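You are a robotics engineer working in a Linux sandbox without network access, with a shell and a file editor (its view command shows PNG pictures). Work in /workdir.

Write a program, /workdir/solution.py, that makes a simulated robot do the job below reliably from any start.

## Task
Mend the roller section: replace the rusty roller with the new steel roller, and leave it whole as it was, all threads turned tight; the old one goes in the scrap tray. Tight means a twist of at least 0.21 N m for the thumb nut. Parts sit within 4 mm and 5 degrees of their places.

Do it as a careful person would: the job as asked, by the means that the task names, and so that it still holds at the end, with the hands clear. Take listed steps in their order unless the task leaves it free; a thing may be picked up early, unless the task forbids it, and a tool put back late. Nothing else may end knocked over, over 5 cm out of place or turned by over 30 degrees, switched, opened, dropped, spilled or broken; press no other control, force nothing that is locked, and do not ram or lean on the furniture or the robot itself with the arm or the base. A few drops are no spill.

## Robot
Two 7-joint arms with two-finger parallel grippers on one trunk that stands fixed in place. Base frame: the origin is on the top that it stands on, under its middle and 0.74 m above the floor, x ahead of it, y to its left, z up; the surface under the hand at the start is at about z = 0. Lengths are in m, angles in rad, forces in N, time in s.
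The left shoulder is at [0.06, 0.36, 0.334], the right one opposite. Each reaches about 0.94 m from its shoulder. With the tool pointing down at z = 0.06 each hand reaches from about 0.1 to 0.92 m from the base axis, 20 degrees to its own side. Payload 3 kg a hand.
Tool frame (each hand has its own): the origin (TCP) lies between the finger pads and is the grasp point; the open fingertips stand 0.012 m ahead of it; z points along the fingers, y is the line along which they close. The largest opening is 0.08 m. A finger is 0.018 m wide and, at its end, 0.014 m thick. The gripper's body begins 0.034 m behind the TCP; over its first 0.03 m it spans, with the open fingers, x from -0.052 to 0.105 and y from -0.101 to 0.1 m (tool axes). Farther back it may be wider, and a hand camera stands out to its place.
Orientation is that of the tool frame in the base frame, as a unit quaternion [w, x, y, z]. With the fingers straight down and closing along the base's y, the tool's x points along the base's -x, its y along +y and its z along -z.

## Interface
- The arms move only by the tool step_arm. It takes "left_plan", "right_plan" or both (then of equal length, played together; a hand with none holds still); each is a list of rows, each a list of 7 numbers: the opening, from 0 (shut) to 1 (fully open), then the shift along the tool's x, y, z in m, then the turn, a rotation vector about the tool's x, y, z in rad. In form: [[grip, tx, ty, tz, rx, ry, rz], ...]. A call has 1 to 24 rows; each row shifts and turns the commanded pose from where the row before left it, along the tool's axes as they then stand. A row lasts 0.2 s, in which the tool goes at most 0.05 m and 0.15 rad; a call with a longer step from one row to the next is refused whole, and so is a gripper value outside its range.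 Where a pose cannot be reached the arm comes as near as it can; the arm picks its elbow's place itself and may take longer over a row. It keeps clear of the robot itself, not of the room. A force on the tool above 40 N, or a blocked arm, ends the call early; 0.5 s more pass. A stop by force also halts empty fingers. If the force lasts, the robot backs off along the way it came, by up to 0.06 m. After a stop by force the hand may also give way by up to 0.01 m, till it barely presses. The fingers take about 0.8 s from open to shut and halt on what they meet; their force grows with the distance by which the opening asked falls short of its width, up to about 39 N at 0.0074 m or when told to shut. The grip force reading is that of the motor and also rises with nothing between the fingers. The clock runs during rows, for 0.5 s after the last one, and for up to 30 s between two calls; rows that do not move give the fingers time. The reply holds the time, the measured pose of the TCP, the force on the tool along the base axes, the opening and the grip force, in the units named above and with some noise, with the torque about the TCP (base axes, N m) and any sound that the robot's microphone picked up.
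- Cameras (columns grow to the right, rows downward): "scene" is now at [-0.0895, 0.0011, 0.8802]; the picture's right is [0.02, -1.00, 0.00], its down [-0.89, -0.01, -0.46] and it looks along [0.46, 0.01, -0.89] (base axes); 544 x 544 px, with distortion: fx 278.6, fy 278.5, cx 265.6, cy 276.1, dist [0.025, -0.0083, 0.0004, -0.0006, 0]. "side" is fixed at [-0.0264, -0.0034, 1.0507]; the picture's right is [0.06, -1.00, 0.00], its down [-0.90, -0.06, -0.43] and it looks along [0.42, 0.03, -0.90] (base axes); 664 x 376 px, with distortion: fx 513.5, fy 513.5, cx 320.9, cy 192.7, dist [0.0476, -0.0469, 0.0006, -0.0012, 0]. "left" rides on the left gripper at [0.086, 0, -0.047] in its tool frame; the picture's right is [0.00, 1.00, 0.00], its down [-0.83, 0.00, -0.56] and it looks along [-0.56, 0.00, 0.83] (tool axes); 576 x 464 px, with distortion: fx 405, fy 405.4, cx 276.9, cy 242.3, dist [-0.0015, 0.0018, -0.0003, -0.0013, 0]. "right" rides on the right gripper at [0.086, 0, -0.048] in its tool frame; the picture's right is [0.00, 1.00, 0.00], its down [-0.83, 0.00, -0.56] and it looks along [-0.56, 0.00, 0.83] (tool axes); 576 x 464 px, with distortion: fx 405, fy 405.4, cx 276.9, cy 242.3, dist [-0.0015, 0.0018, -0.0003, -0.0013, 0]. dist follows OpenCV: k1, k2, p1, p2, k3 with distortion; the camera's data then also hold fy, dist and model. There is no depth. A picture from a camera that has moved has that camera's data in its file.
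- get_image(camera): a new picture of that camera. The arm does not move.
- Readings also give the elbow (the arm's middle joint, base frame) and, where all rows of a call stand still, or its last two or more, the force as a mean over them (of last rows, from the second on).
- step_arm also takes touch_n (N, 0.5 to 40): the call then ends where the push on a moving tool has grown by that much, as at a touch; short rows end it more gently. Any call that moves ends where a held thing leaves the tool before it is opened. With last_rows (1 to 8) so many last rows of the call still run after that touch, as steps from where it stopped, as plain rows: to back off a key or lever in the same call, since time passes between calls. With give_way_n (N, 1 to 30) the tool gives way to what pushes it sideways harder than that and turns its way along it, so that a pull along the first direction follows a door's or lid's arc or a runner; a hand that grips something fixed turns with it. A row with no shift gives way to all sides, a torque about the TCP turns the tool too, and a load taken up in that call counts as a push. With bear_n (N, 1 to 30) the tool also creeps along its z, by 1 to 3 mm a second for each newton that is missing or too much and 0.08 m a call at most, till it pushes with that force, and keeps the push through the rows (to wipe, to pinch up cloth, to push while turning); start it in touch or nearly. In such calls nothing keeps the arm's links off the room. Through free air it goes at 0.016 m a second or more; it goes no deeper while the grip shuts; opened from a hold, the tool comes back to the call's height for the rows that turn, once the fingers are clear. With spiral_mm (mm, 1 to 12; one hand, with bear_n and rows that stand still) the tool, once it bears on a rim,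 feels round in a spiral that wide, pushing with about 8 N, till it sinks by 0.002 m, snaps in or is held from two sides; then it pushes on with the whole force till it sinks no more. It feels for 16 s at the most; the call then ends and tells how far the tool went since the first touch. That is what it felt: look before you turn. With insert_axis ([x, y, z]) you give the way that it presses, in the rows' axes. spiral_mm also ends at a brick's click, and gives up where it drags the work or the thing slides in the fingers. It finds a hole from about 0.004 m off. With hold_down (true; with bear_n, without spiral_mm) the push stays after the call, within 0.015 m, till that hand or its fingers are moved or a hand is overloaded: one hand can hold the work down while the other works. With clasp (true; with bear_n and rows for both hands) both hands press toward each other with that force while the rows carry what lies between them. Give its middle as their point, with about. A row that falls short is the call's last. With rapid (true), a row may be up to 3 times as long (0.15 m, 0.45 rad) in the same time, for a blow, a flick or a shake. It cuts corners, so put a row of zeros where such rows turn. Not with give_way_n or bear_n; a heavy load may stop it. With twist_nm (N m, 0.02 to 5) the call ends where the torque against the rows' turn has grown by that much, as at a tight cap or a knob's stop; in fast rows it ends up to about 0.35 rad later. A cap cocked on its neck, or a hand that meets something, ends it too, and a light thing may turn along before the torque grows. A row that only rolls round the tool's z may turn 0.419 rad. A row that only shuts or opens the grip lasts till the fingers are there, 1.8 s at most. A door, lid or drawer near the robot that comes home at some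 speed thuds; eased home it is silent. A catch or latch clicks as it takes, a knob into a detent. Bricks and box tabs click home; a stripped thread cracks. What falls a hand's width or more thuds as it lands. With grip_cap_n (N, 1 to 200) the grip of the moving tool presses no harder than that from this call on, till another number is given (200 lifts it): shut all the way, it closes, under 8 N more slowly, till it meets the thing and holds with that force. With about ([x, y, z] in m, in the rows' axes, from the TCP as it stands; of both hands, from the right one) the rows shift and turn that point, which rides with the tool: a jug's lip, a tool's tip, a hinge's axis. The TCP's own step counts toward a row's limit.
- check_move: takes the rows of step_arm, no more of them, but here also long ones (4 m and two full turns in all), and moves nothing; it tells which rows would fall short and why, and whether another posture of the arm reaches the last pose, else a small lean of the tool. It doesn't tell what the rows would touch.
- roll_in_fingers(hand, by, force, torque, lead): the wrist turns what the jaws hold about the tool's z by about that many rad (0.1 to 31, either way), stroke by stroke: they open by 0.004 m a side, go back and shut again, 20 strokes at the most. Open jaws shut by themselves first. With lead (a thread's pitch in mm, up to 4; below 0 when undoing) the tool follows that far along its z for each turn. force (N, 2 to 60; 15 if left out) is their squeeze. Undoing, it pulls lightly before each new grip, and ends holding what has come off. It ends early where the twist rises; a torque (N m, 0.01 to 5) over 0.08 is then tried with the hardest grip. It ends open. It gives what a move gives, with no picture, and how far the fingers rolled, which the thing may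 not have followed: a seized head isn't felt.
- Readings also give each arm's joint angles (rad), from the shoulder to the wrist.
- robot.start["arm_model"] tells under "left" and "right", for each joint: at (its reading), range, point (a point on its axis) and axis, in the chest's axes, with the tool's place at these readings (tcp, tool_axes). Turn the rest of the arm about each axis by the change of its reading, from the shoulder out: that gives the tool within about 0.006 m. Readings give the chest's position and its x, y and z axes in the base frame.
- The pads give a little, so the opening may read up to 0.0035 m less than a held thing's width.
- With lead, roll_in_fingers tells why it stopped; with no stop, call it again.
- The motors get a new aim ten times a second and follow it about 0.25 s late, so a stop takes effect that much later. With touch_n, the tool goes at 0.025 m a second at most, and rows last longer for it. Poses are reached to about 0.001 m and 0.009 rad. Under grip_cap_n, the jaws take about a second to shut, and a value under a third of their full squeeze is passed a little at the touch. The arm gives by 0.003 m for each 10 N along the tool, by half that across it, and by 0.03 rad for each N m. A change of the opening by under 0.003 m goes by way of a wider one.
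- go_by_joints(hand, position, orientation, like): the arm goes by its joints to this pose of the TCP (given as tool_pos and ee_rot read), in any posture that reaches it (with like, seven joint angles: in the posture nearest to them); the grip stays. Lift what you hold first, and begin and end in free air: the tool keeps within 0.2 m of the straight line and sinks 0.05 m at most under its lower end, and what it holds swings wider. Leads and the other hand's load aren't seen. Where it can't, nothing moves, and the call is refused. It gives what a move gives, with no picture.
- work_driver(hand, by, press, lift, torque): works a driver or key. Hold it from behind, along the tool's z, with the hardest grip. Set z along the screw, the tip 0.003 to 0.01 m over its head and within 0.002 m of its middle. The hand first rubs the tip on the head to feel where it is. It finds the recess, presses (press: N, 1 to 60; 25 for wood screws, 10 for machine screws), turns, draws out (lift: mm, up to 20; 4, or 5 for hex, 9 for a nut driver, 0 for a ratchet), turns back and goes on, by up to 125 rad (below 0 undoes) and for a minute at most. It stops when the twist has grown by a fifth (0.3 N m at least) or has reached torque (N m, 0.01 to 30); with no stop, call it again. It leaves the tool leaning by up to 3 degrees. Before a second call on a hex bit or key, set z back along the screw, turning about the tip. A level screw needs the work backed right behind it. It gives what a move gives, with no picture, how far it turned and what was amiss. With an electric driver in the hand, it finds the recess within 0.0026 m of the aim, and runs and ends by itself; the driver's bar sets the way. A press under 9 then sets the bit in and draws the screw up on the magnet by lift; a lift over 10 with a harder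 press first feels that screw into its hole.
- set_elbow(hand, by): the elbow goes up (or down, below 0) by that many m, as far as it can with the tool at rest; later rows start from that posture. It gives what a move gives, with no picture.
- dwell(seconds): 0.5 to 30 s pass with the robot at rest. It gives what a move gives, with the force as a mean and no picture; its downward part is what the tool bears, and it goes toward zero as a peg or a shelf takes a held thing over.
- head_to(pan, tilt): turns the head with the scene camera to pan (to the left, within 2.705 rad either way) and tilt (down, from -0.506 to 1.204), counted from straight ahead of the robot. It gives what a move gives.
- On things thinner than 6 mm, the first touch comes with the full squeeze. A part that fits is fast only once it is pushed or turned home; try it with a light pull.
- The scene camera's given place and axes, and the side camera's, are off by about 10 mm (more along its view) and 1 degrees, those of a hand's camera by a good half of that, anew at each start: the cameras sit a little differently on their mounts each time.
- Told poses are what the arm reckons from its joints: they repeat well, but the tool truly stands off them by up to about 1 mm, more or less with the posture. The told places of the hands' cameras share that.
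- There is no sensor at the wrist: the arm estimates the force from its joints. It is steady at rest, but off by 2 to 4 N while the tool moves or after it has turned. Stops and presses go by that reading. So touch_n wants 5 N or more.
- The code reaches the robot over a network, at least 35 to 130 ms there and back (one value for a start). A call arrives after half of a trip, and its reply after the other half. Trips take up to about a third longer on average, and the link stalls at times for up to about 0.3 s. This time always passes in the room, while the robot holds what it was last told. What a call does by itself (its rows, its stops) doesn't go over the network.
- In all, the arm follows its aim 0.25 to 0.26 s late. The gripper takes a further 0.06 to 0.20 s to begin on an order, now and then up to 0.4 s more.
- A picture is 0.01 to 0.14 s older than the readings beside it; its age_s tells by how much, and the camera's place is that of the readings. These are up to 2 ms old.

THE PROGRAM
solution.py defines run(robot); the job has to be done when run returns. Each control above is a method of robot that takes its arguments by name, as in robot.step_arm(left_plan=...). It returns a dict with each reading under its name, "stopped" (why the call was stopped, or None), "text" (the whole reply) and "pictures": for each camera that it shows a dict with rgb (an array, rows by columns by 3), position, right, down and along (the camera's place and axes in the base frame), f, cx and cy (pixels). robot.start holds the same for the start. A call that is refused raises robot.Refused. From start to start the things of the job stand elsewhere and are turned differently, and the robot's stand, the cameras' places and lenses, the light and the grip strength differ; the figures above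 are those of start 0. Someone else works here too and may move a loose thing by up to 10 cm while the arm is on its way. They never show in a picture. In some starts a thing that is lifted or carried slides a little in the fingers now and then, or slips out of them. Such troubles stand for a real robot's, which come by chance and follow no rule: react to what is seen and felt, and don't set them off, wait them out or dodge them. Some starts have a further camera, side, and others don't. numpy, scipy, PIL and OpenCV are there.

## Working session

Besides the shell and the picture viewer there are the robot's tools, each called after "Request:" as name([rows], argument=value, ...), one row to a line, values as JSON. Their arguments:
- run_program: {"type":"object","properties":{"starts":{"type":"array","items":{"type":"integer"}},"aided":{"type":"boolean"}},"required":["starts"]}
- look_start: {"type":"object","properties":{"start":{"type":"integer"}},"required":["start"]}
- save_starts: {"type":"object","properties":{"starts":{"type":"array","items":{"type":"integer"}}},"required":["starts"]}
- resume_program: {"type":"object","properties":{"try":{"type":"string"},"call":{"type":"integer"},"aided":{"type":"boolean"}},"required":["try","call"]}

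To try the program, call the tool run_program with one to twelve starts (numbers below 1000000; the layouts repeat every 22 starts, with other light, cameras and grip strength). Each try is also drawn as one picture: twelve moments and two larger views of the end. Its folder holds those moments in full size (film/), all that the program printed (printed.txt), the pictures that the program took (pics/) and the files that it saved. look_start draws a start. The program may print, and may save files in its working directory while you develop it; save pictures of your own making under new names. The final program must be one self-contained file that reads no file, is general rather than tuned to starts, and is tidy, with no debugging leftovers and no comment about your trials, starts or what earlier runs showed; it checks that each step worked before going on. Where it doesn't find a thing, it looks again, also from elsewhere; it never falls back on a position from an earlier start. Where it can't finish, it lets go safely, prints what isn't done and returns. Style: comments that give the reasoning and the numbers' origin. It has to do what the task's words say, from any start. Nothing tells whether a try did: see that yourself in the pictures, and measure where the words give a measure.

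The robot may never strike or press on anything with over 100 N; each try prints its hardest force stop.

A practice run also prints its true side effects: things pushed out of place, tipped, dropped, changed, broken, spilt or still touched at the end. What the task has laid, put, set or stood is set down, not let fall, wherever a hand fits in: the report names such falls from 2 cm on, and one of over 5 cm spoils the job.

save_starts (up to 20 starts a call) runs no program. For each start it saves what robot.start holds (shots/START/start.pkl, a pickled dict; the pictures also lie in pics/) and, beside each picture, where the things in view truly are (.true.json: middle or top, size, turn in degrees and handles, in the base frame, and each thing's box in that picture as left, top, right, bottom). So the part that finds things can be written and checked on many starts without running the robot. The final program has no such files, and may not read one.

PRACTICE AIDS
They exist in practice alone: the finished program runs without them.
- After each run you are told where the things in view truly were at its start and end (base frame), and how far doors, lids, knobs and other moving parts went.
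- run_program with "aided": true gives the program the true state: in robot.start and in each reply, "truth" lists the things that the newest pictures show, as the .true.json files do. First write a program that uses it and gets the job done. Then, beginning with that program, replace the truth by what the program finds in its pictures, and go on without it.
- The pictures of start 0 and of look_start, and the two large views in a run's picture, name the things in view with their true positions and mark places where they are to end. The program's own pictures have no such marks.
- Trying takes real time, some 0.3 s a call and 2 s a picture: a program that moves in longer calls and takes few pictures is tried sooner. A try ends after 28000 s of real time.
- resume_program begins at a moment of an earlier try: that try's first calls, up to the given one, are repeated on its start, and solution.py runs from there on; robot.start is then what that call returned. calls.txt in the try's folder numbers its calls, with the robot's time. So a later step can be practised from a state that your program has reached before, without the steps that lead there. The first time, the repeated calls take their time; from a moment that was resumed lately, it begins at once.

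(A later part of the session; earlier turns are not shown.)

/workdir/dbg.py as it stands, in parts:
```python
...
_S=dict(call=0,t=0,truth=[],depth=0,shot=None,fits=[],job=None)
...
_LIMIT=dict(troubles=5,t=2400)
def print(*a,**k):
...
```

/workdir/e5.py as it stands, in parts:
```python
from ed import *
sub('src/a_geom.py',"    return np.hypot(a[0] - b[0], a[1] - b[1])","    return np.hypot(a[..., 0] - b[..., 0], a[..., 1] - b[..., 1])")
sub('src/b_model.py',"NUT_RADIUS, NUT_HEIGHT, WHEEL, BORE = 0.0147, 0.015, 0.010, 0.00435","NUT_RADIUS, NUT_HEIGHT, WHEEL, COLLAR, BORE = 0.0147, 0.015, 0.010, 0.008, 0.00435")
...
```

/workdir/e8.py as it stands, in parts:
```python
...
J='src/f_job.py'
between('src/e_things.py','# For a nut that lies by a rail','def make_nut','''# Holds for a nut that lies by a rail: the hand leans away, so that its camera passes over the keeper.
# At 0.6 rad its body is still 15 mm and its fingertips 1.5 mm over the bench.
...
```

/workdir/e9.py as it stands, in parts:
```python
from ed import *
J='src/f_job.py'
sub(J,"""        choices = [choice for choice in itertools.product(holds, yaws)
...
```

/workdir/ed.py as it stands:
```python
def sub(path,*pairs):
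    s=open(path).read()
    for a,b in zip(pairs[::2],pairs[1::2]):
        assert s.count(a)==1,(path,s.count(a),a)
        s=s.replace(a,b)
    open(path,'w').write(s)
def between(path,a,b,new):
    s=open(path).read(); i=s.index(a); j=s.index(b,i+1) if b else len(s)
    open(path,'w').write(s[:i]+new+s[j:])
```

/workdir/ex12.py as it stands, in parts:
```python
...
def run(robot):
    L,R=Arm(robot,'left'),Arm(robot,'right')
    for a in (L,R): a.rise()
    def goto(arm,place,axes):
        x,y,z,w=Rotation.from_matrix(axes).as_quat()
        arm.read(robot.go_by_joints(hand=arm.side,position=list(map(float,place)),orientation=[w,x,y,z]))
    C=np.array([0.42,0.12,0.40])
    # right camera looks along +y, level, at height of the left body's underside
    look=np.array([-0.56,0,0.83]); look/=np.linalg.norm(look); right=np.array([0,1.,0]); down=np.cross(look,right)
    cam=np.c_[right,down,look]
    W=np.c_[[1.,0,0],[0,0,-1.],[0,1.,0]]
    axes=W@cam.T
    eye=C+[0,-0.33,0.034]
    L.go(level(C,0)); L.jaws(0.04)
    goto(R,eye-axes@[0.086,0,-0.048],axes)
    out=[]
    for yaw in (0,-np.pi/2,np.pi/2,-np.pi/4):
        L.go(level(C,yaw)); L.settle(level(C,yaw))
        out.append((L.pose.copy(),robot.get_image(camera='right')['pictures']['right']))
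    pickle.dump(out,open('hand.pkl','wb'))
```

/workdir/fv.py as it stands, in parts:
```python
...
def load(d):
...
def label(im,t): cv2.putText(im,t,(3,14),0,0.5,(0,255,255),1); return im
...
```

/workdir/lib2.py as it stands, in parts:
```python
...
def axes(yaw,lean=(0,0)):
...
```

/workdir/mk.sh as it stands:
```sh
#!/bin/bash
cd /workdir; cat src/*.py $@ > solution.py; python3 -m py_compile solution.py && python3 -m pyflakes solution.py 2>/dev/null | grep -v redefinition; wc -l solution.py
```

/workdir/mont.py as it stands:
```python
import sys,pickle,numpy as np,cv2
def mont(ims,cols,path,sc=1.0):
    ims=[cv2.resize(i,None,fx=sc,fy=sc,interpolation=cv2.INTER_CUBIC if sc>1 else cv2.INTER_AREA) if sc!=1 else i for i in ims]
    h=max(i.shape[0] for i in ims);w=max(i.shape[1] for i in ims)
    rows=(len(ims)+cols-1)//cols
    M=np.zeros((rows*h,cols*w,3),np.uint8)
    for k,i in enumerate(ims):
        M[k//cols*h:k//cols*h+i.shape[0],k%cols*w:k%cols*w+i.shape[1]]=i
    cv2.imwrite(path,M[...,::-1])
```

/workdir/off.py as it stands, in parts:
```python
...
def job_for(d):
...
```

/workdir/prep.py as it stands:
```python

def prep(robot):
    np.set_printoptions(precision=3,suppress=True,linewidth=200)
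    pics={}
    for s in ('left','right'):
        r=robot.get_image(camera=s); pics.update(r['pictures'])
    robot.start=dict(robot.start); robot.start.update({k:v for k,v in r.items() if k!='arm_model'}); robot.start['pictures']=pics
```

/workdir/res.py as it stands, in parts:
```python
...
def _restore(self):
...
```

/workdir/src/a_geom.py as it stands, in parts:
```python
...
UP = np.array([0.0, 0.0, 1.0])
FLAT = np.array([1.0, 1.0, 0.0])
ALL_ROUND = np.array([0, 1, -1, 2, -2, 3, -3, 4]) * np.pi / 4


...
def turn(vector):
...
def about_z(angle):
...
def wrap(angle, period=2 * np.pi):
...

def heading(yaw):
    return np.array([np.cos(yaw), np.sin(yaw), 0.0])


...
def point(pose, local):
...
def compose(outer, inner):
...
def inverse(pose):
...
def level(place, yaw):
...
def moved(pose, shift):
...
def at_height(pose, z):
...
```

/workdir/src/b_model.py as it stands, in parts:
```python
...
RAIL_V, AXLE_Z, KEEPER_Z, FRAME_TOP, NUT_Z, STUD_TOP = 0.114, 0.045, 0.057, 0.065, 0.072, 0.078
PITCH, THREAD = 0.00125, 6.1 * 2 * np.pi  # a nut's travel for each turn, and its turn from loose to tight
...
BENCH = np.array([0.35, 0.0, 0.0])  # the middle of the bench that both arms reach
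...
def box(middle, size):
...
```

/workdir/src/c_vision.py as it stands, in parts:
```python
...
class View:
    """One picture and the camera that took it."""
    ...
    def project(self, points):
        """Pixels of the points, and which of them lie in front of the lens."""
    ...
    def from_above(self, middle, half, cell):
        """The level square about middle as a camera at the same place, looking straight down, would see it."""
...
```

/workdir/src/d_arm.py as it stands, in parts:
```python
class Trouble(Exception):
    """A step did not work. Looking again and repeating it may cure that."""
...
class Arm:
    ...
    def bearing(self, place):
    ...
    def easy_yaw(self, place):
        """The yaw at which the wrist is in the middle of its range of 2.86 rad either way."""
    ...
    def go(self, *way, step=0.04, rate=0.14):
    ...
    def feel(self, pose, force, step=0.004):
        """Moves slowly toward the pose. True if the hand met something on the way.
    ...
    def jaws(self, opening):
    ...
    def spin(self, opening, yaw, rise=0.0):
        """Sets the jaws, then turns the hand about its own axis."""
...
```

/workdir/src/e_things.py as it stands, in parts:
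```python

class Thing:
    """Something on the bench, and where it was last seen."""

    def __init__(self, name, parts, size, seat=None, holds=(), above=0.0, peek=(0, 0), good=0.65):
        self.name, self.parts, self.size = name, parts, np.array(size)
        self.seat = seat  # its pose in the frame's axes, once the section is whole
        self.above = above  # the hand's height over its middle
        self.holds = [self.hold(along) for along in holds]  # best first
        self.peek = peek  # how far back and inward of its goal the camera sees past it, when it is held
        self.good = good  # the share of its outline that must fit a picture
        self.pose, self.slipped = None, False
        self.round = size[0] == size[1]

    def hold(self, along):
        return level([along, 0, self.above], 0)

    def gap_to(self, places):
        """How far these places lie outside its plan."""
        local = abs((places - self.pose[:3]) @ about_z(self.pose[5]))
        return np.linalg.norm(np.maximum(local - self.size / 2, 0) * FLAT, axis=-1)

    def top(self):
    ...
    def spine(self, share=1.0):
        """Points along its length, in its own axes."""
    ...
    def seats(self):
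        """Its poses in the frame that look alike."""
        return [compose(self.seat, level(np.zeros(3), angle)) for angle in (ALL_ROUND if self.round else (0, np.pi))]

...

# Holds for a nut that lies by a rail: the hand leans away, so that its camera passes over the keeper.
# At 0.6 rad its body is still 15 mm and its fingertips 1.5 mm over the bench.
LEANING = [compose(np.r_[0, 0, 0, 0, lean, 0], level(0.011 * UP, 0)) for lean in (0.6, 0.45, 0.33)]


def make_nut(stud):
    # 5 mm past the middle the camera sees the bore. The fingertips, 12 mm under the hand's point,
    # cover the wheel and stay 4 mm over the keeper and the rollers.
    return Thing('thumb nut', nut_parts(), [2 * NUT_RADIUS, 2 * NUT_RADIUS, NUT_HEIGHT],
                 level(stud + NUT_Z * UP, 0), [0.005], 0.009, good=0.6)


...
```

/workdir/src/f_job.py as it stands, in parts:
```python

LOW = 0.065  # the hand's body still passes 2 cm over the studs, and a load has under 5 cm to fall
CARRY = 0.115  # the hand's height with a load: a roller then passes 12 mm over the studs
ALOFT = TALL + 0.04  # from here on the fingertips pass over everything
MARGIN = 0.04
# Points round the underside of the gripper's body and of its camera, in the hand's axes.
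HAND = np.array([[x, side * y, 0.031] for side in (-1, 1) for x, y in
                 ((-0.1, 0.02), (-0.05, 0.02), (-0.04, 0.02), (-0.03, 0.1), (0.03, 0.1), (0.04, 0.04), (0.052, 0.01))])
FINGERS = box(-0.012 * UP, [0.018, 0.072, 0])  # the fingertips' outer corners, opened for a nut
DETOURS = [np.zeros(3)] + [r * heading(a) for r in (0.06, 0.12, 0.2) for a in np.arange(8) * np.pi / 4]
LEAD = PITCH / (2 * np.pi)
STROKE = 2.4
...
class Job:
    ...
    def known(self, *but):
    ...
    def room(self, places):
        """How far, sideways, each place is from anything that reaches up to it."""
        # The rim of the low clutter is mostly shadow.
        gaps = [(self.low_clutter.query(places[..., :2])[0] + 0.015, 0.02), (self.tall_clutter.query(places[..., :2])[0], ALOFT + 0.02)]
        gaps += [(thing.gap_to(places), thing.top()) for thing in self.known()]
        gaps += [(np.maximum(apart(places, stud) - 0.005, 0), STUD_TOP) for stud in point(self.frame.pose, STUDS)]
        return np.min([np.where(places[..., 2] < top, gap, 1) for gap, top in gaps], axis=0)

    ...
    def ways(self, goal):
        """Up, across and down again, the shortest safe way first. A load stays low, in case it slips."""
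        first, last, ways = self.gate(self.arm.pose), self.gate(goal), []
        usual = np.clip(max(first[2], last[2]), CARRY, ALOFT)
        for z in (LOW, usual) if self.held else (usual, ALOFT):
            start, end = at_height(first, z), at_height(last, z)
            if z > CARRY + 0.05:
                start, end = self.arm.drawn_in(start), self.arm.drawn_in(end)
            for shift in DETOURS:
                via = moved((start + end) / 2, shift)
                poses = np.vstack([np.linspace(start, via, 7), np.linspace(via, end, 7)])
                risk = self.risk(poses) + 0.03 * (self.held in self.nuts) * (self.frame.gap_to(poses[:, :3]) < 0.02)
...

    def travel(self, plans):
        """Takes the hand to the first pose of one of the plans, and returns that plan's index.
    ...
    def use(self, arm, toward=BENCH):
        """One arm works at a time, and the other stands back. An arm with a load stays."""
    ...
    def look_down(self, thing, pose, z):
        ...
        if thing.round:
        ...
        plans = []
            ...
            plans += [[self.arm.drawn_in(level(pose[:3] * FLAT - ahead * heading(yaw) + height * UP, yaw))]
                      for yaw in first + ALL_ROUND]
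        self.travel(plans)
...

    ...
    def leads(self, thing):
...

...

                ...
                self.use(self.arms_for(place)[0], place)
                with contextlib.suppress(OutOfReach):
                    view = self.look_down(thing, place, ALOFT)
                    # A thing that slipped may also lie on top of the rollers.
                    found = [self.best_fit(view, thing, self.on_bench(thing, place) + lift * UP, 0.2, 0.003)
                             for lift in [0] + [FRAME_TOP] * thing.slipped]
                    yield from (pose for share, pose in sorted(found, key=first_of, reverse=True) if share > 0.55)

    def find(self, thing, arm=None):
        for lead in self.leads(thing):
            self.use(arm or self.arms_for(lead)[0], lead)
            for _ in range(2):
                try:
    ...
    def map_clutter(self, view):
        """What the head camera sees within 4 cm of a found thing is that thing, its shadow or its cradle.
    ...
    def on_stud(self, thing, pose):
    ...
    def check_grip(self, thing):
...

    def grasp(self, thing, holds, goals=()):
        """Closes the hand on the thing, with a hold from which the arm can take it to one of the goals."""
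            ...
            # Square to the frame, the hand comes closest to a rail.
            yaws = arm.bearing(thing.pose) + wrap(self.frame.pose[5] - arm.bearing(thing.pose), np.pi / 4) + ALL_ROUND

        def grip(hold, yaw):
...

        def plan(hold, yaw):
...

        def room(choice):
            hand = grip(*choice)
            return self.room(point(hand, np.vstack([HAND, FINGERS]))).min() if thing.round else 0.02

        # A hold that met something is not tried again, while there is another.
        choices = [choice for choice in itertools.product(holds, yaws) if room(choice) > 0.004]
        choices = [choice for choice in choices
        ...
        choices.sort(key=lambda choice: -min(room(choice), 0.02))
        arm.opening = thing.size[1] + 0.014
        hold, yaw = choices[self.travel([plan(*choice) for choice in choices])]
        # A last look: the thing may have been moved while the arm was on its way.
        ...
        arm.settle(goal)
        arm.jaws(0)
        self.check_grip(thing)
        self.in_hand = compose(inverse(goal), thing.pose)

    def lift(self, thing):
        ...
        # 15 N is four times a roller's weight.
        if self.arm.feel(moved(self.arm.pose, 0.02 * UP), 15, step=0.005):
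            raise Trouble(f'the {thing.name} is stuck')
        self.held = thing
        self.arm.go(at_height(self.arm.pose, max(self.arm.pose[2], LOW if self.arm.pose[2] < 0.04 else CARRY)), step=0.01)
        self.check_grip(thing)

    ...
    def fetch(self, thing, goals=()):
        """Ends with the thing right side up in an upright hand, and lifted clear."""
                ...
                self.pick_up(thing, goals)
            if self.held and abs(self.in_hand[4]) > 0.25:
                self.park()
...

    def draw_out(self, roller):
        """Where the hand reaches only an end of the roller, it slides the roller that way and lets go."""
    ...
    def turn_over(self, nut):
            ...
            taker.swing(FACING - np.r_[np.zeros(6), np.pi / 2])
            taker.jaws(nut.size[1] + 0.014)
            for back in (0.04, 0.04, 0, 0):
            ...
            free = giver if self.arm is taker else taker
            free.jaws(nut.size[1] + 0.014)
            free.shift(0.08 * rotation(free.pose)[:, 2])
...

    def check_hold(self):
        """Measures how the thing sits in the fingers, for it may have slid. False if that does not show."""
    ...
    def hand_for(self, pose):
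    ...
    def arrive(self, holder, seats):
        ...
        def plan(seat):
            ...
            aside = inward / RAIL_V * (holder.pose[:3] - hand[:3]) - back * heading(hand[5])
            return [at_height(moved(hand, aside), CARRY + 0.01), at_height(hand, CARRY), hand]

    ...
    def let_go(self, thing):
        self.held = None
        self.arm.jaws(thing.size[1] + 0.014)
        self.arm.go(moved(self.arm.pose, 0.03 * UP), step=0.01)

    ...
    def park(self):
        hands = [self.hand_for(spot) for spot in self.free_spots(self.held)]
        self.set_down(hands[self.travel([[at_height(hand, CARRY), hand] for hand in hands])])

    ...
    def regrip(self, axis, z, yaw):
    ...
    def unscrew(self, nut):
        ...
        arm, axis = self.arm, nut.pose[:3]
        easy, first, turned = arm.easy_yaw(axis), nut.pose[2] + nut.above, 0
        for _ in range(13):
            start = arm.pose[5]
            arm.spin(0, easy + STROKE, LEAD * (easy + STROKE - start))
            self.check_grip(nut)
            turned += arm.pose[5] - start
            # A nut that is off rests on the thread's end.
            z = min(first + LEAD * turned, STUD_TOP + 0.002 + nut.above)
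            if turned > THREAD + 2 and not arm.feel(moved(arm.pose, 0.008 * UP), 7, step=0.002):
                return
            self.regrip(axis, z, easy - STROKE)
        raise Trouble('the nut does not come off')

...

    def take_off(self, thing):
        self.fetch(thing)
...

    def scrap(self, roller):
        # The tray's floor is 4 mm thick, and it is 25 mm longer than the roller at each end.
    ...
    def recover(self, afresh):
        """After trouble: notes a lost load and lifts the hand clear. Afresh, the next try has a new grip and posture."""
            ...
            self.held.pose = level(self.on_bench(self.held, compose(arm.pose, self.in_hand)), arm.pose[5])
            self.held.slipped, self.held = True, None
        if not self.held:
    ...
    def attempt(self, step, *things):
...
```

```bash
cd /workdir && python3 - <<'E'
from ed import *
sub('ex12.py',"C=np.array([0.42,0.12,0.40])","C=np.array([0.5,0.3,0.40])",
"    goto(R,eye-axes@[0.086,0,-0.048],axes)\n","""    for roll in (np.pi,0,np.pi/2,-np.pi/2,2.3,-2.3,0.8,-0.8):
        A=turn([0,roll,0])@axes
        try: goto(R,eye-A@[0.086,0,-0.048],A); print(roll); break
        except robot.Refused: pass
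""")
E
./mk.sh ex12.py
```

```text
1433 solution.py
```

Request:
run_program(starts=[0], aided=true)

```text
start 0: the program ran to its end; ended at 38 s after 35 calls; force stops 0; side effects: none; picture: runs/032_start0/film.png
truly, at the start (base frame, m): roller section frame middle [0.354, 0.014, 0.039], turned -80.0 degrees; steel roller middle [0.244, -0.006, 0.045], turned -80.0 degrees; steel roller middle [0.273, 0.345, 0.028], turned -71.0 degrees; steel roller middle [0.391, 0.021, 0.045], turned -80.0 degrees; steel roller middle [0.465, 0.034, 0.045], turned -80.0 degrees; yellow keeper bar middle [0.334, 0.127, 0.057], turned -80.0 degrees; yellow keeper bar middle [0.374, -0.098, 0.057], turned -80.0 degrees; thumb nut middle [0.334, 0.127, 0.072], turned -80.0 degrees; thumb nut middle [0.374, -0.098, 0.072], turned -80.0 degrees; rusty roller middle [0.317, 0.008, 0.045], turned -80.0 degrees; scrap tray top [0.265, -0.315, 0.004], turned -90.0 degrees; tool box lid middle [0.689, 0.47, 0.167], turned to -0.0 degrees (shut 0.0, open 105.0); leaflet middle [0.695, -0.045, 0.133], turned -91.0 degrees; tool box middle [0.69, 0.47, 0.062], turned -92.0 degrees; scrap tray middle [0.265, -0.315, 0.02], turned -90.0 degrees; safety goggles middle [0.68, -0.52, 0.037], turned -65.0 degrees
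truly, at the end (base frame, m): roller section frame middle [0.354, 0.014, 0.039], turned -80.0 degrees; steel roller middle [0.244, -0.006, 0.045], turned -80.0 degrees; steel roller middle [0.273, 0.345, 0.028], turned -71.0 degrees; steel roller middle [0.391, 0.021, 0.045], turned -80.0 degrees; steel roller middle [0.465, 0.034, 0.045], turned -80.0 degrees; yellow keeper bar middle [0.334, 0.127, 0.057], turned -80.0 degrees; yellow keeper bar middle [0.374, -0.098, 0.057], turned -80.0 degrees; thumb nut middle [0.334, 0.127, 0.072], turned -80.0 degrees; thumb nut middle [0.374, -0.098, 0.072], turned -80.0 degrees; rusty roller middle [0.317, 0.008, 0.045], turned -80.0 degrees; scrap tray top [0.265, -0.315, 0.004], turned -90.0 degrees; tool box lid middle [0.689, 0.47, 0.167], turned to -0.0 degrees (shut 0.0, open 105.0); tool box middle [0.69, 0.47, 0.062], turned -92.0 degrees; leaflet middle [0.695, -0.045, 0.133], turned -91.0 degrees
truly, parts that move: tool box lid turns from 0 (shut) to 105 (open) degrees: -0 at the start, -0 to -0 on the way, -0 at the end
3.141592653589793
```

```bash
cd /workdir && ./mk.sh dbg.py; cat > t33.py <<'E'
from fv import *
out=pickle.load(open('runs/032_start0/hand.pkl','rb')); ims=[]
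for pose,pic in out:
    v=View(pic,np.zeros(6)); k=0.0004
    a,z=np.meshgrid(np.arange(-0.12,0.12,k),np.arange(0.13,-0.025,-k))
    P=pose[:3]+a[...,None]*[1,0,0]+z[...,None]*UP
    px=v.project(P.reshape(-1,3))[0].reshape(*a.shape,2).astype(np.float32)
    im=cv2.remap(pic['rgb'],px[...,0],px[...,1],cv2.INTER_CUBIC).copy(); ov=im.copy()
    for s in np.arange(-0.12,0.121,0.02):
        c=int((s+0.12)/k); cv2.line(ov,(c,0),(c,im.shape[0]),(255,0,0),1); cv2.putText(im,'%d'%round(s*1000),(c+2,12),0,0.35,(255,0,0))
    for s in np.arange(-0.02,0.131,0.01):
        r=int((0.13-s)/k); cv2.line(ov,(0,r),(im.shape[1],r),(0,0,255),1); cv2.putText(im,'%d'%round(s*1000),(2,r-2),0,0.35,(0,0,255))
    ims.append(cv2.addWeighted(im,0.75,ov,0.25,0)); print(pose,v.eye)
cv2.imwrite('v/a.png',np.vstack([np.hstack(ims[:2]),np.hstack(ims[2:])])[...,::-1])
E
python3 t33.py
```

```text
1504 solution.py
[ 0.4993  0.3     0.4001  0.002   0.     -0.004 ] [ 0.5009 -0.0292  0.434 ]
[ 0.5006  0.2994  0.3998  0.0042 -0.0071 -1.5722] [ 0.5009 -0.0294  0.434 ]
[ 0.4993  0.2995  0.3999 -0.0014 -0.0042  1.5637] [ 0.5009 -0.0292  0.434 ]
[ 0.4999  0.2997  0.3998  0.0048  0.0041 -0.784 ] [ 0.5009 -0.0293  0.434 ]
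```

View /workdir/v/a.png

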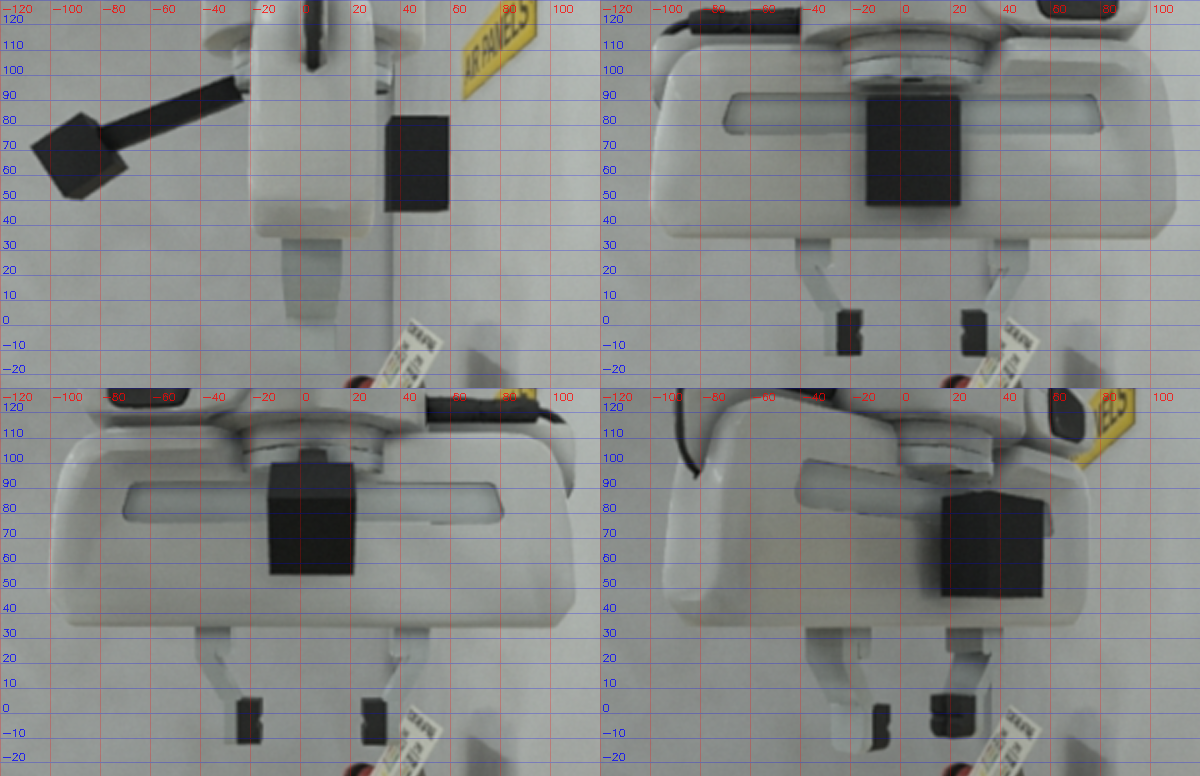

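```bash
cd /workdir && cp -r src src_v4 && python3 - <<'E'
from ed import *
between('src/f_job.py',"# Points round the underside of the gripper's body","DETOURS =",
"""# Points round the underside of the hand, in its own axes, as the other hand's camera shows it, less 3 mm in height:
# the gripper's body, the block on its front, and the camera.
HAND = np.vstack([box(0.031 * UP, [0.042, 0, 0]) + [0, y, 0] for y in np.linspace(-0.1, 0.1, 7)]
                 + [box([0.042, 0, 0.043], [0.022, 0.032, 0]), box([-0.097, 0, 0.047], [0.02, 0.03, 0]), [[-0.06, 0, 0.07]]])
# The fingers' tips and knuckles, opened for a nut.
FINGERS = np.vstack([box(-0.012 * UP, [0.018, 0.068, 0]), box(0.02 * UP, [0.022, 0.094, 0])])
""")
sub('src/f_job.py',
"        gaps += [(thing.gap_to(places), thing.top()) for thing in self.known()]",
"        gaps += [(thing.gap_to(places, hollow=thing is self.tray), thing.top()) for thing in self.known()]",
"""            yaws = arm.bearing(thing.pose) + wrap(self.frame.pose[5] - arm.bearing(thing.pose), np.pi / 4) + ALL_ROUND
""","""            yaws = arm.bearing(thing.pose) + wrap(self.frame.pose[5] - arm.bearing(thing.pose), np.pi / 2) + all_round(24)
""",
"if room(choice) > 0.004]","if room(choice) > 0.003]",
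"        arm.opening = thing.size[1] + 0.014\n        hold, yaw","        arm.opening = thing.opening\n        hold, yaw",
"        self.arm.jaws(thing.size[1] + 0.014)","        self.arm.jaws(thing.opening)",
"taker.jaws(nut.size[1] + 0.014)","taker.jaws(nut.opening + 0.004)",
"free.jaws(nut.size[1] + 0.014)","free.jaws(nut.opening + 0.004)",
"for yaw in first + ALL_ROUND]","for yaw in first + all_round(8)]",
)
sub('src/a_geom.py',"ALL_ROUND = np.array([0, 1, -1, 2, -2, 3, -3, 4]) * np.pi / 4\n","",
"def heading(yaw):",'''def all_round(count):
    """So many evenly spaced angles, the small ones first."""
    return np.array(sorted(wrap(np.arange(count) * 2 * np.pi / count), key=abs))


def heading(yaw):''')
sub('src/e_things.py',"(ALL_ROUND if self.round else (0, np.pi))","all_round(8 if self.round else 2)",
"""    def gap_to(self, places):
        \"\"\"How far these places lie outside its plan.\"\"\"
        local = abs((places - self.pose[:3]) @ about_z(self.pose[5]))
        return np.linalg.norm(np.maximum(local - self.size / 2, 0) * FLAT, axis=-1)
""","""    def gap_to(self, places, hollow=False):
        \"\"\"How far these places lie outside its plan or, if it is hollow, inside its 4 mm walls.\"\"\"
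        out = (abs((places - self.pose[:3]) @ about_z(self.pose[5])) - self.size / 2)[..., :2]
        return np.linalg.norm(np.maximum(out, 0), axis=-1) + hollow * np.maximum(-out.max(axis=-1) - 0.004, 0)
""",
"""        self.round = size[0] == size[1]
""","""        self.round = size[0] == size[1]
        self.opening = size[1] + (0.01 if self.round else 0.014)
""",
"for lean in (0.6, 0.45, 0.33)]","for lean in (0.33, 0.45, 0.2)]")
E
grep -n "ALL_ROUND" src/*.py; cat kin.py | head -60; cat lay.py
```

```text
import numpy as np, pickle
from scipy.spatial.transform import Rotation as Rot
def rv(a,t):
    K=np.array([[0,-a[2],a[1]],[a[2],0,-a[0]],[-a[1],a[0],0]])
    return np.eye(3)+np.sin(t)*K+(1-np.cos(t))*K@K
class Kin:
    def __init__(s,start,side):
        m=start['arm_model'][side]
        c=np.array(start['chest position'])
        s.at=np.array(m['at']); s.rng=np.array(m['range'])
        s.pt=np.array(m['point'])+c; s.ax=np.array(m['axis']); s.ax/=np.linalg.norm(s.ax,axis=1)[:,None]
        s.tcp=np.array(m['tcp'])+c; s.R0=np.array(m['tool_axes']).T
    def fk(s,q):
        R=np.eye(3);t=np.zeros(3);P=[];A=[]
        for i in range(7):
            P.append(R@s.pt[i]+t);A.append(R@s.ax[i])
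            Q=rv(s.ax[i],q[i]-s.at[i])
            t=t+R@(s.pt[i]-Q@s.pt[i]);R=R@Q
        return R@s.tcp+t,R@s.R0,np.array(P),np.array(A)
    def ik(s,p,R,q0,margin=0.05,n=100,pull=None):
        q=np.array(q0,float)
        lo,hi=s.rng[:,0]+margin,s.rng[:,1]-margin
        for k in range(n):
            t,Q,P,A=s.fk(q)
            e=np.r_[p-t,0.3*Rot.from_matrix(R@Q.T).as_rotvec()]
            if np.linalg.norm(e)<2e-4: return q,0
            J=np.vstack([np.cross(A,t-P).T,0.3*A.T])
            free=np.ones(7)
            for _ in range(3):
                Jf=J*free
                d=Jf.T@np.linalg.solve(Jf@Jf.T+1e-4*np.eye(6),e)
                bad=((q<=lo)&(d<0))|((q>=hi)&(d>0))
                if not bad.any():break
                free[bad]=0
            d*=min(1,0.4/np.abs(d).max())
            q=np.clip(q+d,lo,hi)
        return q,np.linalg.norm(e)
import json,glob,pickle,numpy as np
def things(s):
    th={}
    for f in glob.glob(f'shots/{s}/pics/*.true.json'):
        for t in json.load(open(f))['things']:
            if 'centre' in t: th[(t['name'],tuple(t['centre']))]=t
    return list(th.values())
def layout(s):
    T=things(s)+ (things(s+22) if s+22<40 else [])
    g=lambda n:[t for t in T if t['name']==n]
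    fr=g('roller section frame'); tr=[t for t in T if 'tray' in t['name']]
    nw=[t for t in g('steel roller') if t['centre'][2]<0.04]
    return fr[0] if fr else None,tr[0] if tr else None,nw[0] if nw else None,T
if __name__=='__main__':
    for s in range(22):
        fr,tr,nw,T=layout(s)
        st=pickle.load(open(f'shots/{s}/start.pkl','rb'))
        f=lambda t: None if t is None else (t['centre'],t['yaw'])
        print(s,'F',f(fr),'T',f(tr),'N',f(nw),st['chest position'],np.round(st['arm_model']['left']['point'][1],3))
    print(sorted({t['name'] for s in range(40) for t in things(s)}))
```

```bash
cd /workdir && cat > t34.py <<'E'
from off import *
ims=[]
for d in sys.argv[1:]:
    d='runs/'+d; F=load(d); job,view,L=job_for(d)
    first=next(f for f in F if all(p is not None for p in f['poses']) and f['by']!='calibrate' and f['name'].startswith('nut'))
    for t,p in zip(job.things,first['poses']): t.pose=p
    job.map_clutter(view); nut=job.nuts[0]; nut.pose=None
    x,y=np.mgrid[0.05:0.6:0.008,-0.5:0.5:0.008].reshape(2,-1); P=np.c_[x,y,0*x+0.0075]
    P=P[job.room(P)>0.0147]; P[:,2]+=0.004*(job.tray.gap_to(P)==0)
    B=np.vstack([HAND,FINGERS]); B=np.unique(B.round(5),axis=0); res=np.zeros(len(P),int)
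    for code,holds in ((1,nut.holds),(2,LEANING[:1]),(3,LEANING[1:])):
        for hold in holds:
            for yaw in job.frame.pose[5]+all_round(24):
                todo=np.flatnonzero(res==0)
                if not len(todo): break
                pts=point(compose(level(np.zeros(3),yaw),hold),B)
                res[todo[job.room(P[todo,None]+pts).min(axis=1)>0.003]]=code
    ab=view.from_above(BENCH,0.6,0.002); im=ab.rgb.astype(np.uint8).copy()
    for p,r in zip(ab.project(P)[0],res):
        if r!=1: cv2.circle(im,tuple(p.round().astype(int)),2,{0:(255,0,0),2:(0,255,0),3:(0,0,255)}[r],-1)
    ims.append(label(np.rot90(im)[150:480].copy(),d))
cv2.imwrite('v/a.png',np.vstack([np.hstack(ims[k:k+2]) for k in range(0,len(ims),2)])[...,::-1])
E
time python3 t34.py 030_start179 030_start185 029_start165 030_start188 029_start156 030_start183
```

```text
real	2m48.003s
user	2m45.318s
sys	0m4.271s
```

View /workdir/v/a.png

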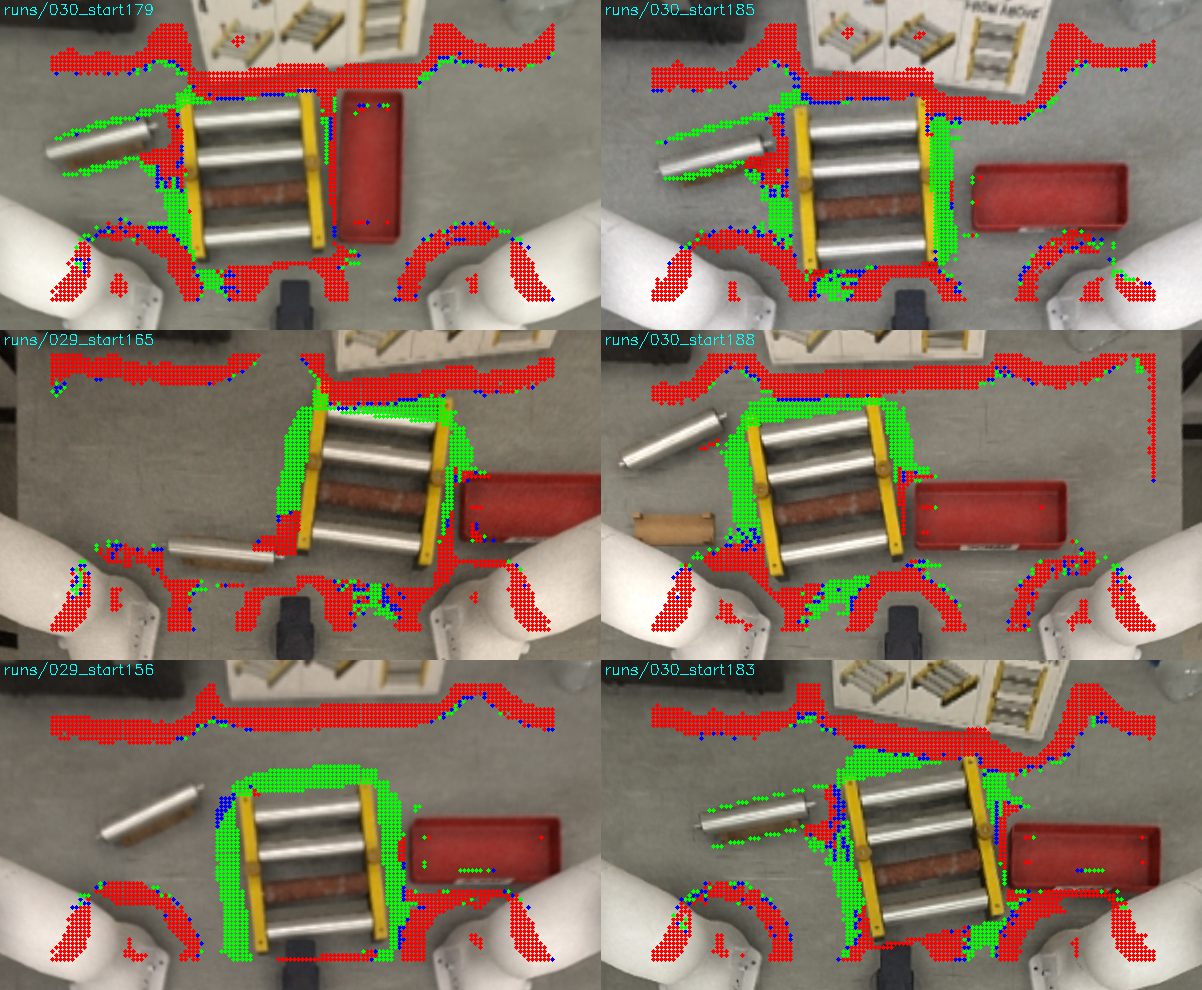

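```bash
cd /workdir && python3 - <<'E'
from ed import *
between('src/e_things.py',"# Holds for a nut that lies by a rail","def make_nut",
'''# Holds for a nut in a tight place: the hand leans, so that its camera or its body passes over what is in the way.
# At 0.45 rad its fingertips are still 2 mm over the bench.
LEANING = [compose(np.r_[0, 0, 0, 0, lean, 0], level([along, 0, 0.011], 0))
           for along in (0, 0.005, -0.005) for lean in (0.33, 0.45, 0.2, 0.1, -0.33)]


''')
sub('src/e_things.py',"self.pose, self.slipped = None, False","self.pose, self.handled = None, False",
"""        self.opening = size[1] + (0.01 if self.round else 0.014)
""","""        self.opening = size[1] + (0.01 if self.round else 0.014)
        # The hand's height over the frame with this load, which then passes the studs by 8 mm or more.
        self.carry = 0.103 if self.round else CARRY
""",
"\nclass Thing:","\nLOW = 0.065  # the hand's body still passes 2 cm over the studs, and a load has under 5 cm to fall\nCARRY = 0.115\n\n\nclass Thing:")
sub('src/f_job.py',
"LOW = 0.065  # the hand's body still passes 2 cm over the studs, and a load has under 5 cm to fall\nCARRY = 0.115  # the hand's height with a load: a roller then passes 12 mm over the studs\n","",
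"usual = np.clip(max(first[2], last[2]), CARRY, ALOFT)","usual = np.clip(max(first[2], last[2]), self.held.carry if self.held else CARRY, ALOFT)",
"[FRAME_TOP] * thing.slipped]","[FRAME_TOP] * thing.handled]",
"self.held.slipped, self.held = True, None","self.held = None",
"""        arm.jaws(0)
        self.check_grip(thing)
""","""        arm.jaws(0)
        thing.handled = True
        self.check_grip(thing)
""",
"""        if self.arm.feel(moved(self.arm.pose, 0.02 * UP), 15, step=0.005):
            raise Trouble(f'the {thing.name} is stuck')
        self.held = thing
        self.arm.go(at_height(self.arm.pose, max(self.arm.pose[2], LOW if self.arm.pose[2] < 0.04 else CARRY)), step=0.01)
""","""        start = self.arm.pose
        height = LOW if start[2] < 0.04 else max(thing.carry, start[2] + 0.004)
        if self.arm.feel(at_height(start, min(start[2] + 0.02, height)), 15, step=0.005):
            raise Trouble(f'the {thing.name} is stuck')
        self.held = thing
        self.arm.go(at_height(start, height), step=0.01)
""",
"abs(self.in_hand[4]) > 0.25:","abs(self.in_hand[4]) > (0.06 if thing.round else 0.25):",
"""            return [at_height(moved(hand, aside), CARRY + 0.01), at_height(hand, CARRY), hand]""",
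"""            return [at_height(moved(hand, aside), self.held.carry + 0.01 * any(aside)), at_height(hand, self.held.carry), hand]""",
"[[at_height(hand, CARRY), hand] for hand in hands]","[[at_height(hand, self.held.carry), hand] for hand in hands]",
)
between('src/f_job.py',"        easy, first, turned = arm.easy_yaw(axis)","        raise Trouble('the nut does not come off')",
'''        easy, first, turned = arm.easy_yaw(axis), nut.pose[2] + nut.above, 0
        # A nut that stands high has been turned before, or has slipped back onto its stud, and may be off already.
        needed = THREAD + 2 if nut.pose[2] < NUT_Z + 0.002 else 0
        for _ in range(13):
            if turned >= needed and not arm.feel(moved(arm.pose, 0.008 * UP), 7, step=0.002):
                return
            # A nut that is off rests on the thread's end.
            self.regrip(axis, min(first + LEAD * turned, STUD_TOP + 0.002 + nut.above), easy - STROKE)
            arm.spin(0, easy + STROKE, LEAD * 2 * STROKE)
            self.check_grip(nut)
            turned += 2 * STROKE
''')
between('src/f_job.py',"    def take_off(self, thing):","    def scrap(",
'''    def lies_aside(self, thing):
        places = point(thing.pose, thing.spine())
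        return thing.pose[2] < thing.size[2] and min(self.frame.gap_to(places).min(), self.tray.gap_to(places).min()) > 0

    def take_off(self, thing):
        if thing.handled and not self.held:
            self.find(thing)
        if self.held or not self.lies_aside(thing):
            self.fetch(thing)
            if thing in self.keepers:
                self.check_hold()
            self.park()
            self.find(thing, self.arm)
        if not self.lies_aside(thing):
            raise Trouble(f'the {thing.name} does not lie on the free bench')

''')
E
./mk.sh dbg.py; sed -i 's/(3,LEANING\[1:\])/(3,LEANING[1:5]),(4,LEANING[5:])/; s/3:(0,0,255)}/3:(0,0,255),4:(255,0,255)}/; s/0.05:0.6:0.008,-0.5:0.5:0.008/0.1:0.5:0.008,-0.35:0.4:0.008/' t34.py; time python3 t34.py 030_start179 029_start165 030_start188 030_start183
```

```text
1526 solution.py
real	1m41.310s
user	1m41.209s
sys	0m2.738s
```

View /workdir/v/a.png

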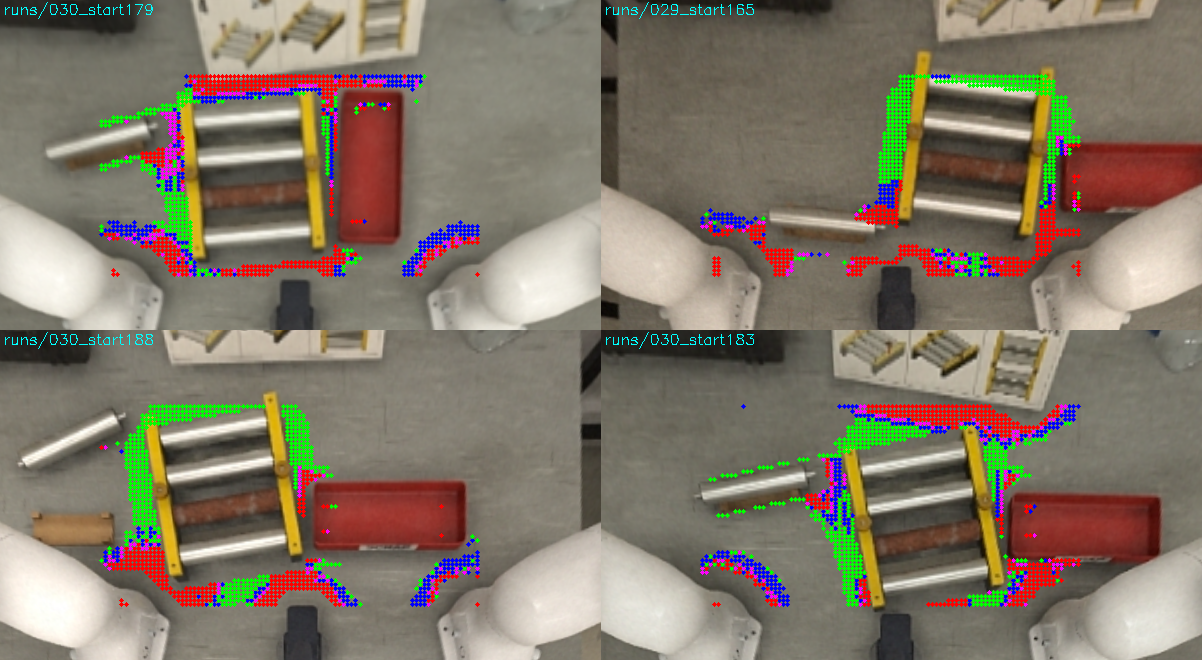

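```bash
cd /workdir && python3 - <<'E'
from ed import *
sub('src/f_job.py',
"""FINGERS = np.vstack([box(-0.012 * UP, [0.018, 0.068, 0]), box(0.02 * UP, [0.022, 0.094, 0])])
""","""TIPS = box(-0.012 * UP, [0.018, 0.068, 0])
FINGERS = np.vstack([TIPS, box(0.02 * UP, [0.022, 0.094, 0])])
""",
"def grasp(self, thing, holds, goals=()):","def grasp(self, thing, holds, goals=(), fingers=FINGERS):",
"np.vstack([HAND, FINGERS])","np.vstack([HAND, fingers])",
"""            with contextlib.suppress(OutOfReach):
                self.grasp(thing, [thing.hold(0)] if self.on_stud(thing, thing.pose) else thing.holds, goals)
                return self.lift(thing)
            with contextlib.suppress(OutOfReach):
                if thing.round and not self.on_stud(thing, thing.pose):
                    self.grasp(thing, LEANING)
                    self.lift(thing)
                    return self.park()
                if thing is self.new:
                    return self.draw_out(thing)
""","""            grips = [(thing.holds, goals)]
            if self.on_stud(thing, thing.pose):
                grips = [([thing.hold(0)], goals)]
            elif thing.round:
                # As a last resort, the fingers' sloping backs may nudge the tray.
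                grips += [(LEANING,), (LEANING, (), TIPS)]
            for grip in grips:
                with contextlib.suppress(OutOfReach):
                    self.grasp(thing, *grip)
                    return self.lift(thing)
            if thing is self.new:
                with contextlib.suppress(OutOfReach):
                    return self.draw_out(thing)
""")
E
./mk.sh dbg.py; cat res.py; grep -n "grasp thumb\|park\|take_off" runs/030_start179/log.txt | head -12 | cut -c1-150;  grep -n "grasp thumb\|park\|take_off" runs/030_start188/log.txt | head -12 | cut -c1-150
```

```text
1530 solution.py
"""res.py RUN CALL ARM 'step:thing,...' [extra.py] : builds solution.py that goes on from that call"""
from off import *
import base64,subprocess
d='runs/'+sys.argv[1]; call=int(sys.argv[2]); side=sys.argv[3]
F=load(d); job,view,L=job_for(d)
cam=lambda f:f['shot'][1]
mounts={}
for f in F:
    if f['idle'] and f['mount'] is not None and cam(f)!='scene': mounts[cam(f)]=f['mount']
for f in F:
    if f['by']=='calibrate' or not f['idle']:
        if cam(f)!='scene' and cam(f) not in mounts or (f['by']!='measure' and np.abs(f['out'][1]).sum()>0): mounts[cam(f)]=f['out'][1]
first=next(f for f in F if all(p is not None for p in f['poses']) and f['by']!='calibrate' and f['name'].startswith('nut'))
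for t,p in zip(job.things,first['poses']): t.pose=p
job.map_clutter(view)
f=next((f for f in F if f['shot'][0]>call),F[-1])
st=dict(poses=f['poses'],held=f['held'],in_hand=f['in_hand'],idle=f['idle'],mounts=mounts,low=job.low_clutter.data.astype(np.float16),tall=job.tall_clutter.data.astype(np.float16),side=side,steps=sys.argv[4],call=call)
import zlib
code='''
import base64,zlib
_ST=pickle.loads(zlib.decompress(base64.b64decode(%r)))
_NM=['frame','tray','old','new','nut0','nut1','keeper0','keeper1']
def _restore(self):
    for t,p in zip(self.things,_ST['poses']): t.pose=p
    self.idle=_ST['idle']; self.held=None if _ST['held'] is None else self.things[_ST['held']]; self.in_hand=_ST['in_hand']
    self.low_clutter,self.tall_clutter=cKDTree(_ST['low'].astype(float)),cKDTree(_ST['tall'].astype(float))
    for a in self.arms:
        a.mount=_ST['mounts'][a.side]
        if a.side==_ST['side']:
            self.arm=a
            if self.held: a.opening=0
    self.old.seat=self.new.seat=level([[u for u in SLOTS if u not in self.idle][0],0,AXLE_Z],np.pi/2); self.frame.parts=bare_frame_parts(self.idle)
def _work(self):
    _restore(self)
    for s in _ST['steps'].split(','):
        a,b=s.split(':')
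        if not self.attempt(getattr(self,a),self.things[_NM.index(b)]): print('Not done',s); break
    self.use(None)
Job.work=_work
_run2=run
def run(robot):
    prep(robot); _S['call']=_ST['call']+2; _S['t0']=_S['t']=robot.start['t']; _LIMIT['t']=robot.start['t']+2500; _run2(robot)
'''%base64.b64encode(zlib.compress(pickle.dumps(st)))
open('/tmp/res_part.py','w').write(code)
print(subprocess.run(['./mk.sh','dbg.py','prep.py','/tmp/res_part.py']+sys.argv[5:],capture_output=True,text=True))
print({k:v.round(4) for k,v in mounts.items()},f['held'],[p.round(3) for p in f['poses']])
10:[  77   172] take_off thumb nut right
13:[  97   191]   grasp thumb nut [ 0.2732  0.1988  0.081  -0.0042  0.0016  1.6727] in [ 0.     0.    -0.009 -0.     0.     0.   ] gap 0.0292 F 44.7 q
15:[ 125   263]  park  right
20:[ 137   290] take_off thumb nut right
23:[ 166   338]   grasp thumb nut [ 0.2948 -0.0287  0.0809 -0.0024 -0.0079  0.102 ] in [ 0.    -0.    -0.009  0.    -0.007 -0.   ] gap 0.0292 F 44.9 q
25:[ 197   415]  park  left
30:[ 208   440] take_off keeper left
35:[ 232   468]  park  left
40:[ 242   487] take_off keeper left
45:[ 269   532]  park  right
95:[ 476   846]   grasp thumb nut [ 0.3102 -0.2705  0.017  -0.0028  0.0001 -1.4789] in [-0.005  0.    -0.009  0.    -0.    -0.   ] gap 0.0292 F 45.2 q
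112:[ 534  1103]   grasp thumb nut [ 0.2611  0.3391  0.0164 -0.0044  0.0005  2.4538] in [-0.005  0.    -0.009  0.    -0.003  0.   ] gap 0.0292 F 45.2 
16:[  99   230] take_off thumb nut left
19:[ 125   269]   grasp thumb nut [0.3301 0.0369 0.0809 0.0046 0.0039 1.7293] in [ 0.    -0.    -0.009  0.     0.     0.   ] gap 0.0291 F 38.1 q [ 0.8
21:[ 153   338]  park  right
26:[ 163   359] take_off thumb nut right
29:[ 183   378]   grasp thumb nut [ 0.292   0.2626  0.08   -0.0028  0.0002  1.735 ] in [ 0.     0.    -0.009  0.     0.     0.   ] gap 0.0291 F 38.0 q
31:[ 211   449]  park  right
36:[ 222   472] take_off keeper right
41:[ 245   495]  park  right
46:[ 255   513] take_off keeper right
51:[ 273   534]  park  right
120:[ 494   886]   grasp thumb nut [ 0.4335 -0.0963  0.0165  0.0009  0.0018  0.9559] in [-0.005  0.    -0.009 -0.    -0.004  0.   ] gap 0.0291 F 38.1 
139:[ 548  1119]   grasp thumb nut [ 0.3353  0.3828  0.0161 -0.0006  0.0019  2.5278] in [-0.005 -0.    -0.009  0.    -0.002  0.   ] gap 0.0286 F 37.8 
```

```bash
cd /workdir && cat > ex13.py <<'E'
_TARGETS=[('f',0,-0.143,0.072),('w',0.26,-0.068,0.072),('w',0.33,-0.106,0.05),('f',0.05,0.16,0.072),('f',0.06,-0.114,0.086),('f',0,-0.114,0.1),('f',-0.1,-0.145,0.072),('w',0.2,-0.185,0.05)]
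def _work(self):
    _restore(self); _LIMIT.update(troubles=30,t=_S['t']+5000)
    nut=self.nuts[_NUT]; nut.handled=True; self.held=nut; self.arm.opening=0
    self.in_hand=inverse(nut.hold(0))
    for kind,a,b,z in _TARGETS:
        _S['t0']=_S['t']
        P=point(self.frame.pose,[a,b,0]) if kind=='f' else np.array([a,b,0])
        print('=== DROP',kind,a,b,P)
        try:
            self.travel([[at_height(self.hand_for(level(P,y)),0.105)] for y in self.frame.pose[5]+np.pi/2+all_round(2)])
            self.arm.go(at_height(self.arm.pose,z),step=0.01); self.arm.jaws(0.036)
        except Trouble as e: print('early',e)
        self.recover(False)
        if not self.attempt(self.fetch,nut): print('Not done',kind,a,b); break
    if self.held: self.park()
    self.use(None)
Job.work=_work
_NUT=0
E
python3 res.py 030_start179 197 left 'x:nut0' ex13.py
```

```text
CompletedProcess(args=['./mk.sh', 'dbg.py', 'prep.py', '/tmp/res_part.py', 'ex13.py'], returncode=0, stdout='1580 solution.py\n', stderr='')
{'left': array([-0.003 ,  0.0023,  0.0081,  0.0006, -0.0063,  0.0011]), 'right': array([-0.0027,  0.0023, -0.0052, -0.0012,  0.0076,  0.01  ])} None [array([ 0.285,  0.085,  0.   , -0.   , -0.   ,  0.097]), array([ 0.313, -0.144,  0.02 ,  0.   ,  0.   ,  3.13 ]), array([ 0.248,  0.082,  0.045, -0.   ,  0.   ,  1.668]), array([ 0.356,  0.389,  0.028, -0.   ,  0.01 ,  1.832]), array([ 0.31 , -0.266,  0.008,  0.001,  0.005,  0.196]), array([0.265, 0.336, 0.007, 0.001, 0.006, 0.464]), array([ 0.296, -0.028,  0.057, -0.   , -0.   ,  0.097]), array([ 0.274,  0.199,  0.057, -0.   , -0.   ,  0.097])]
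```

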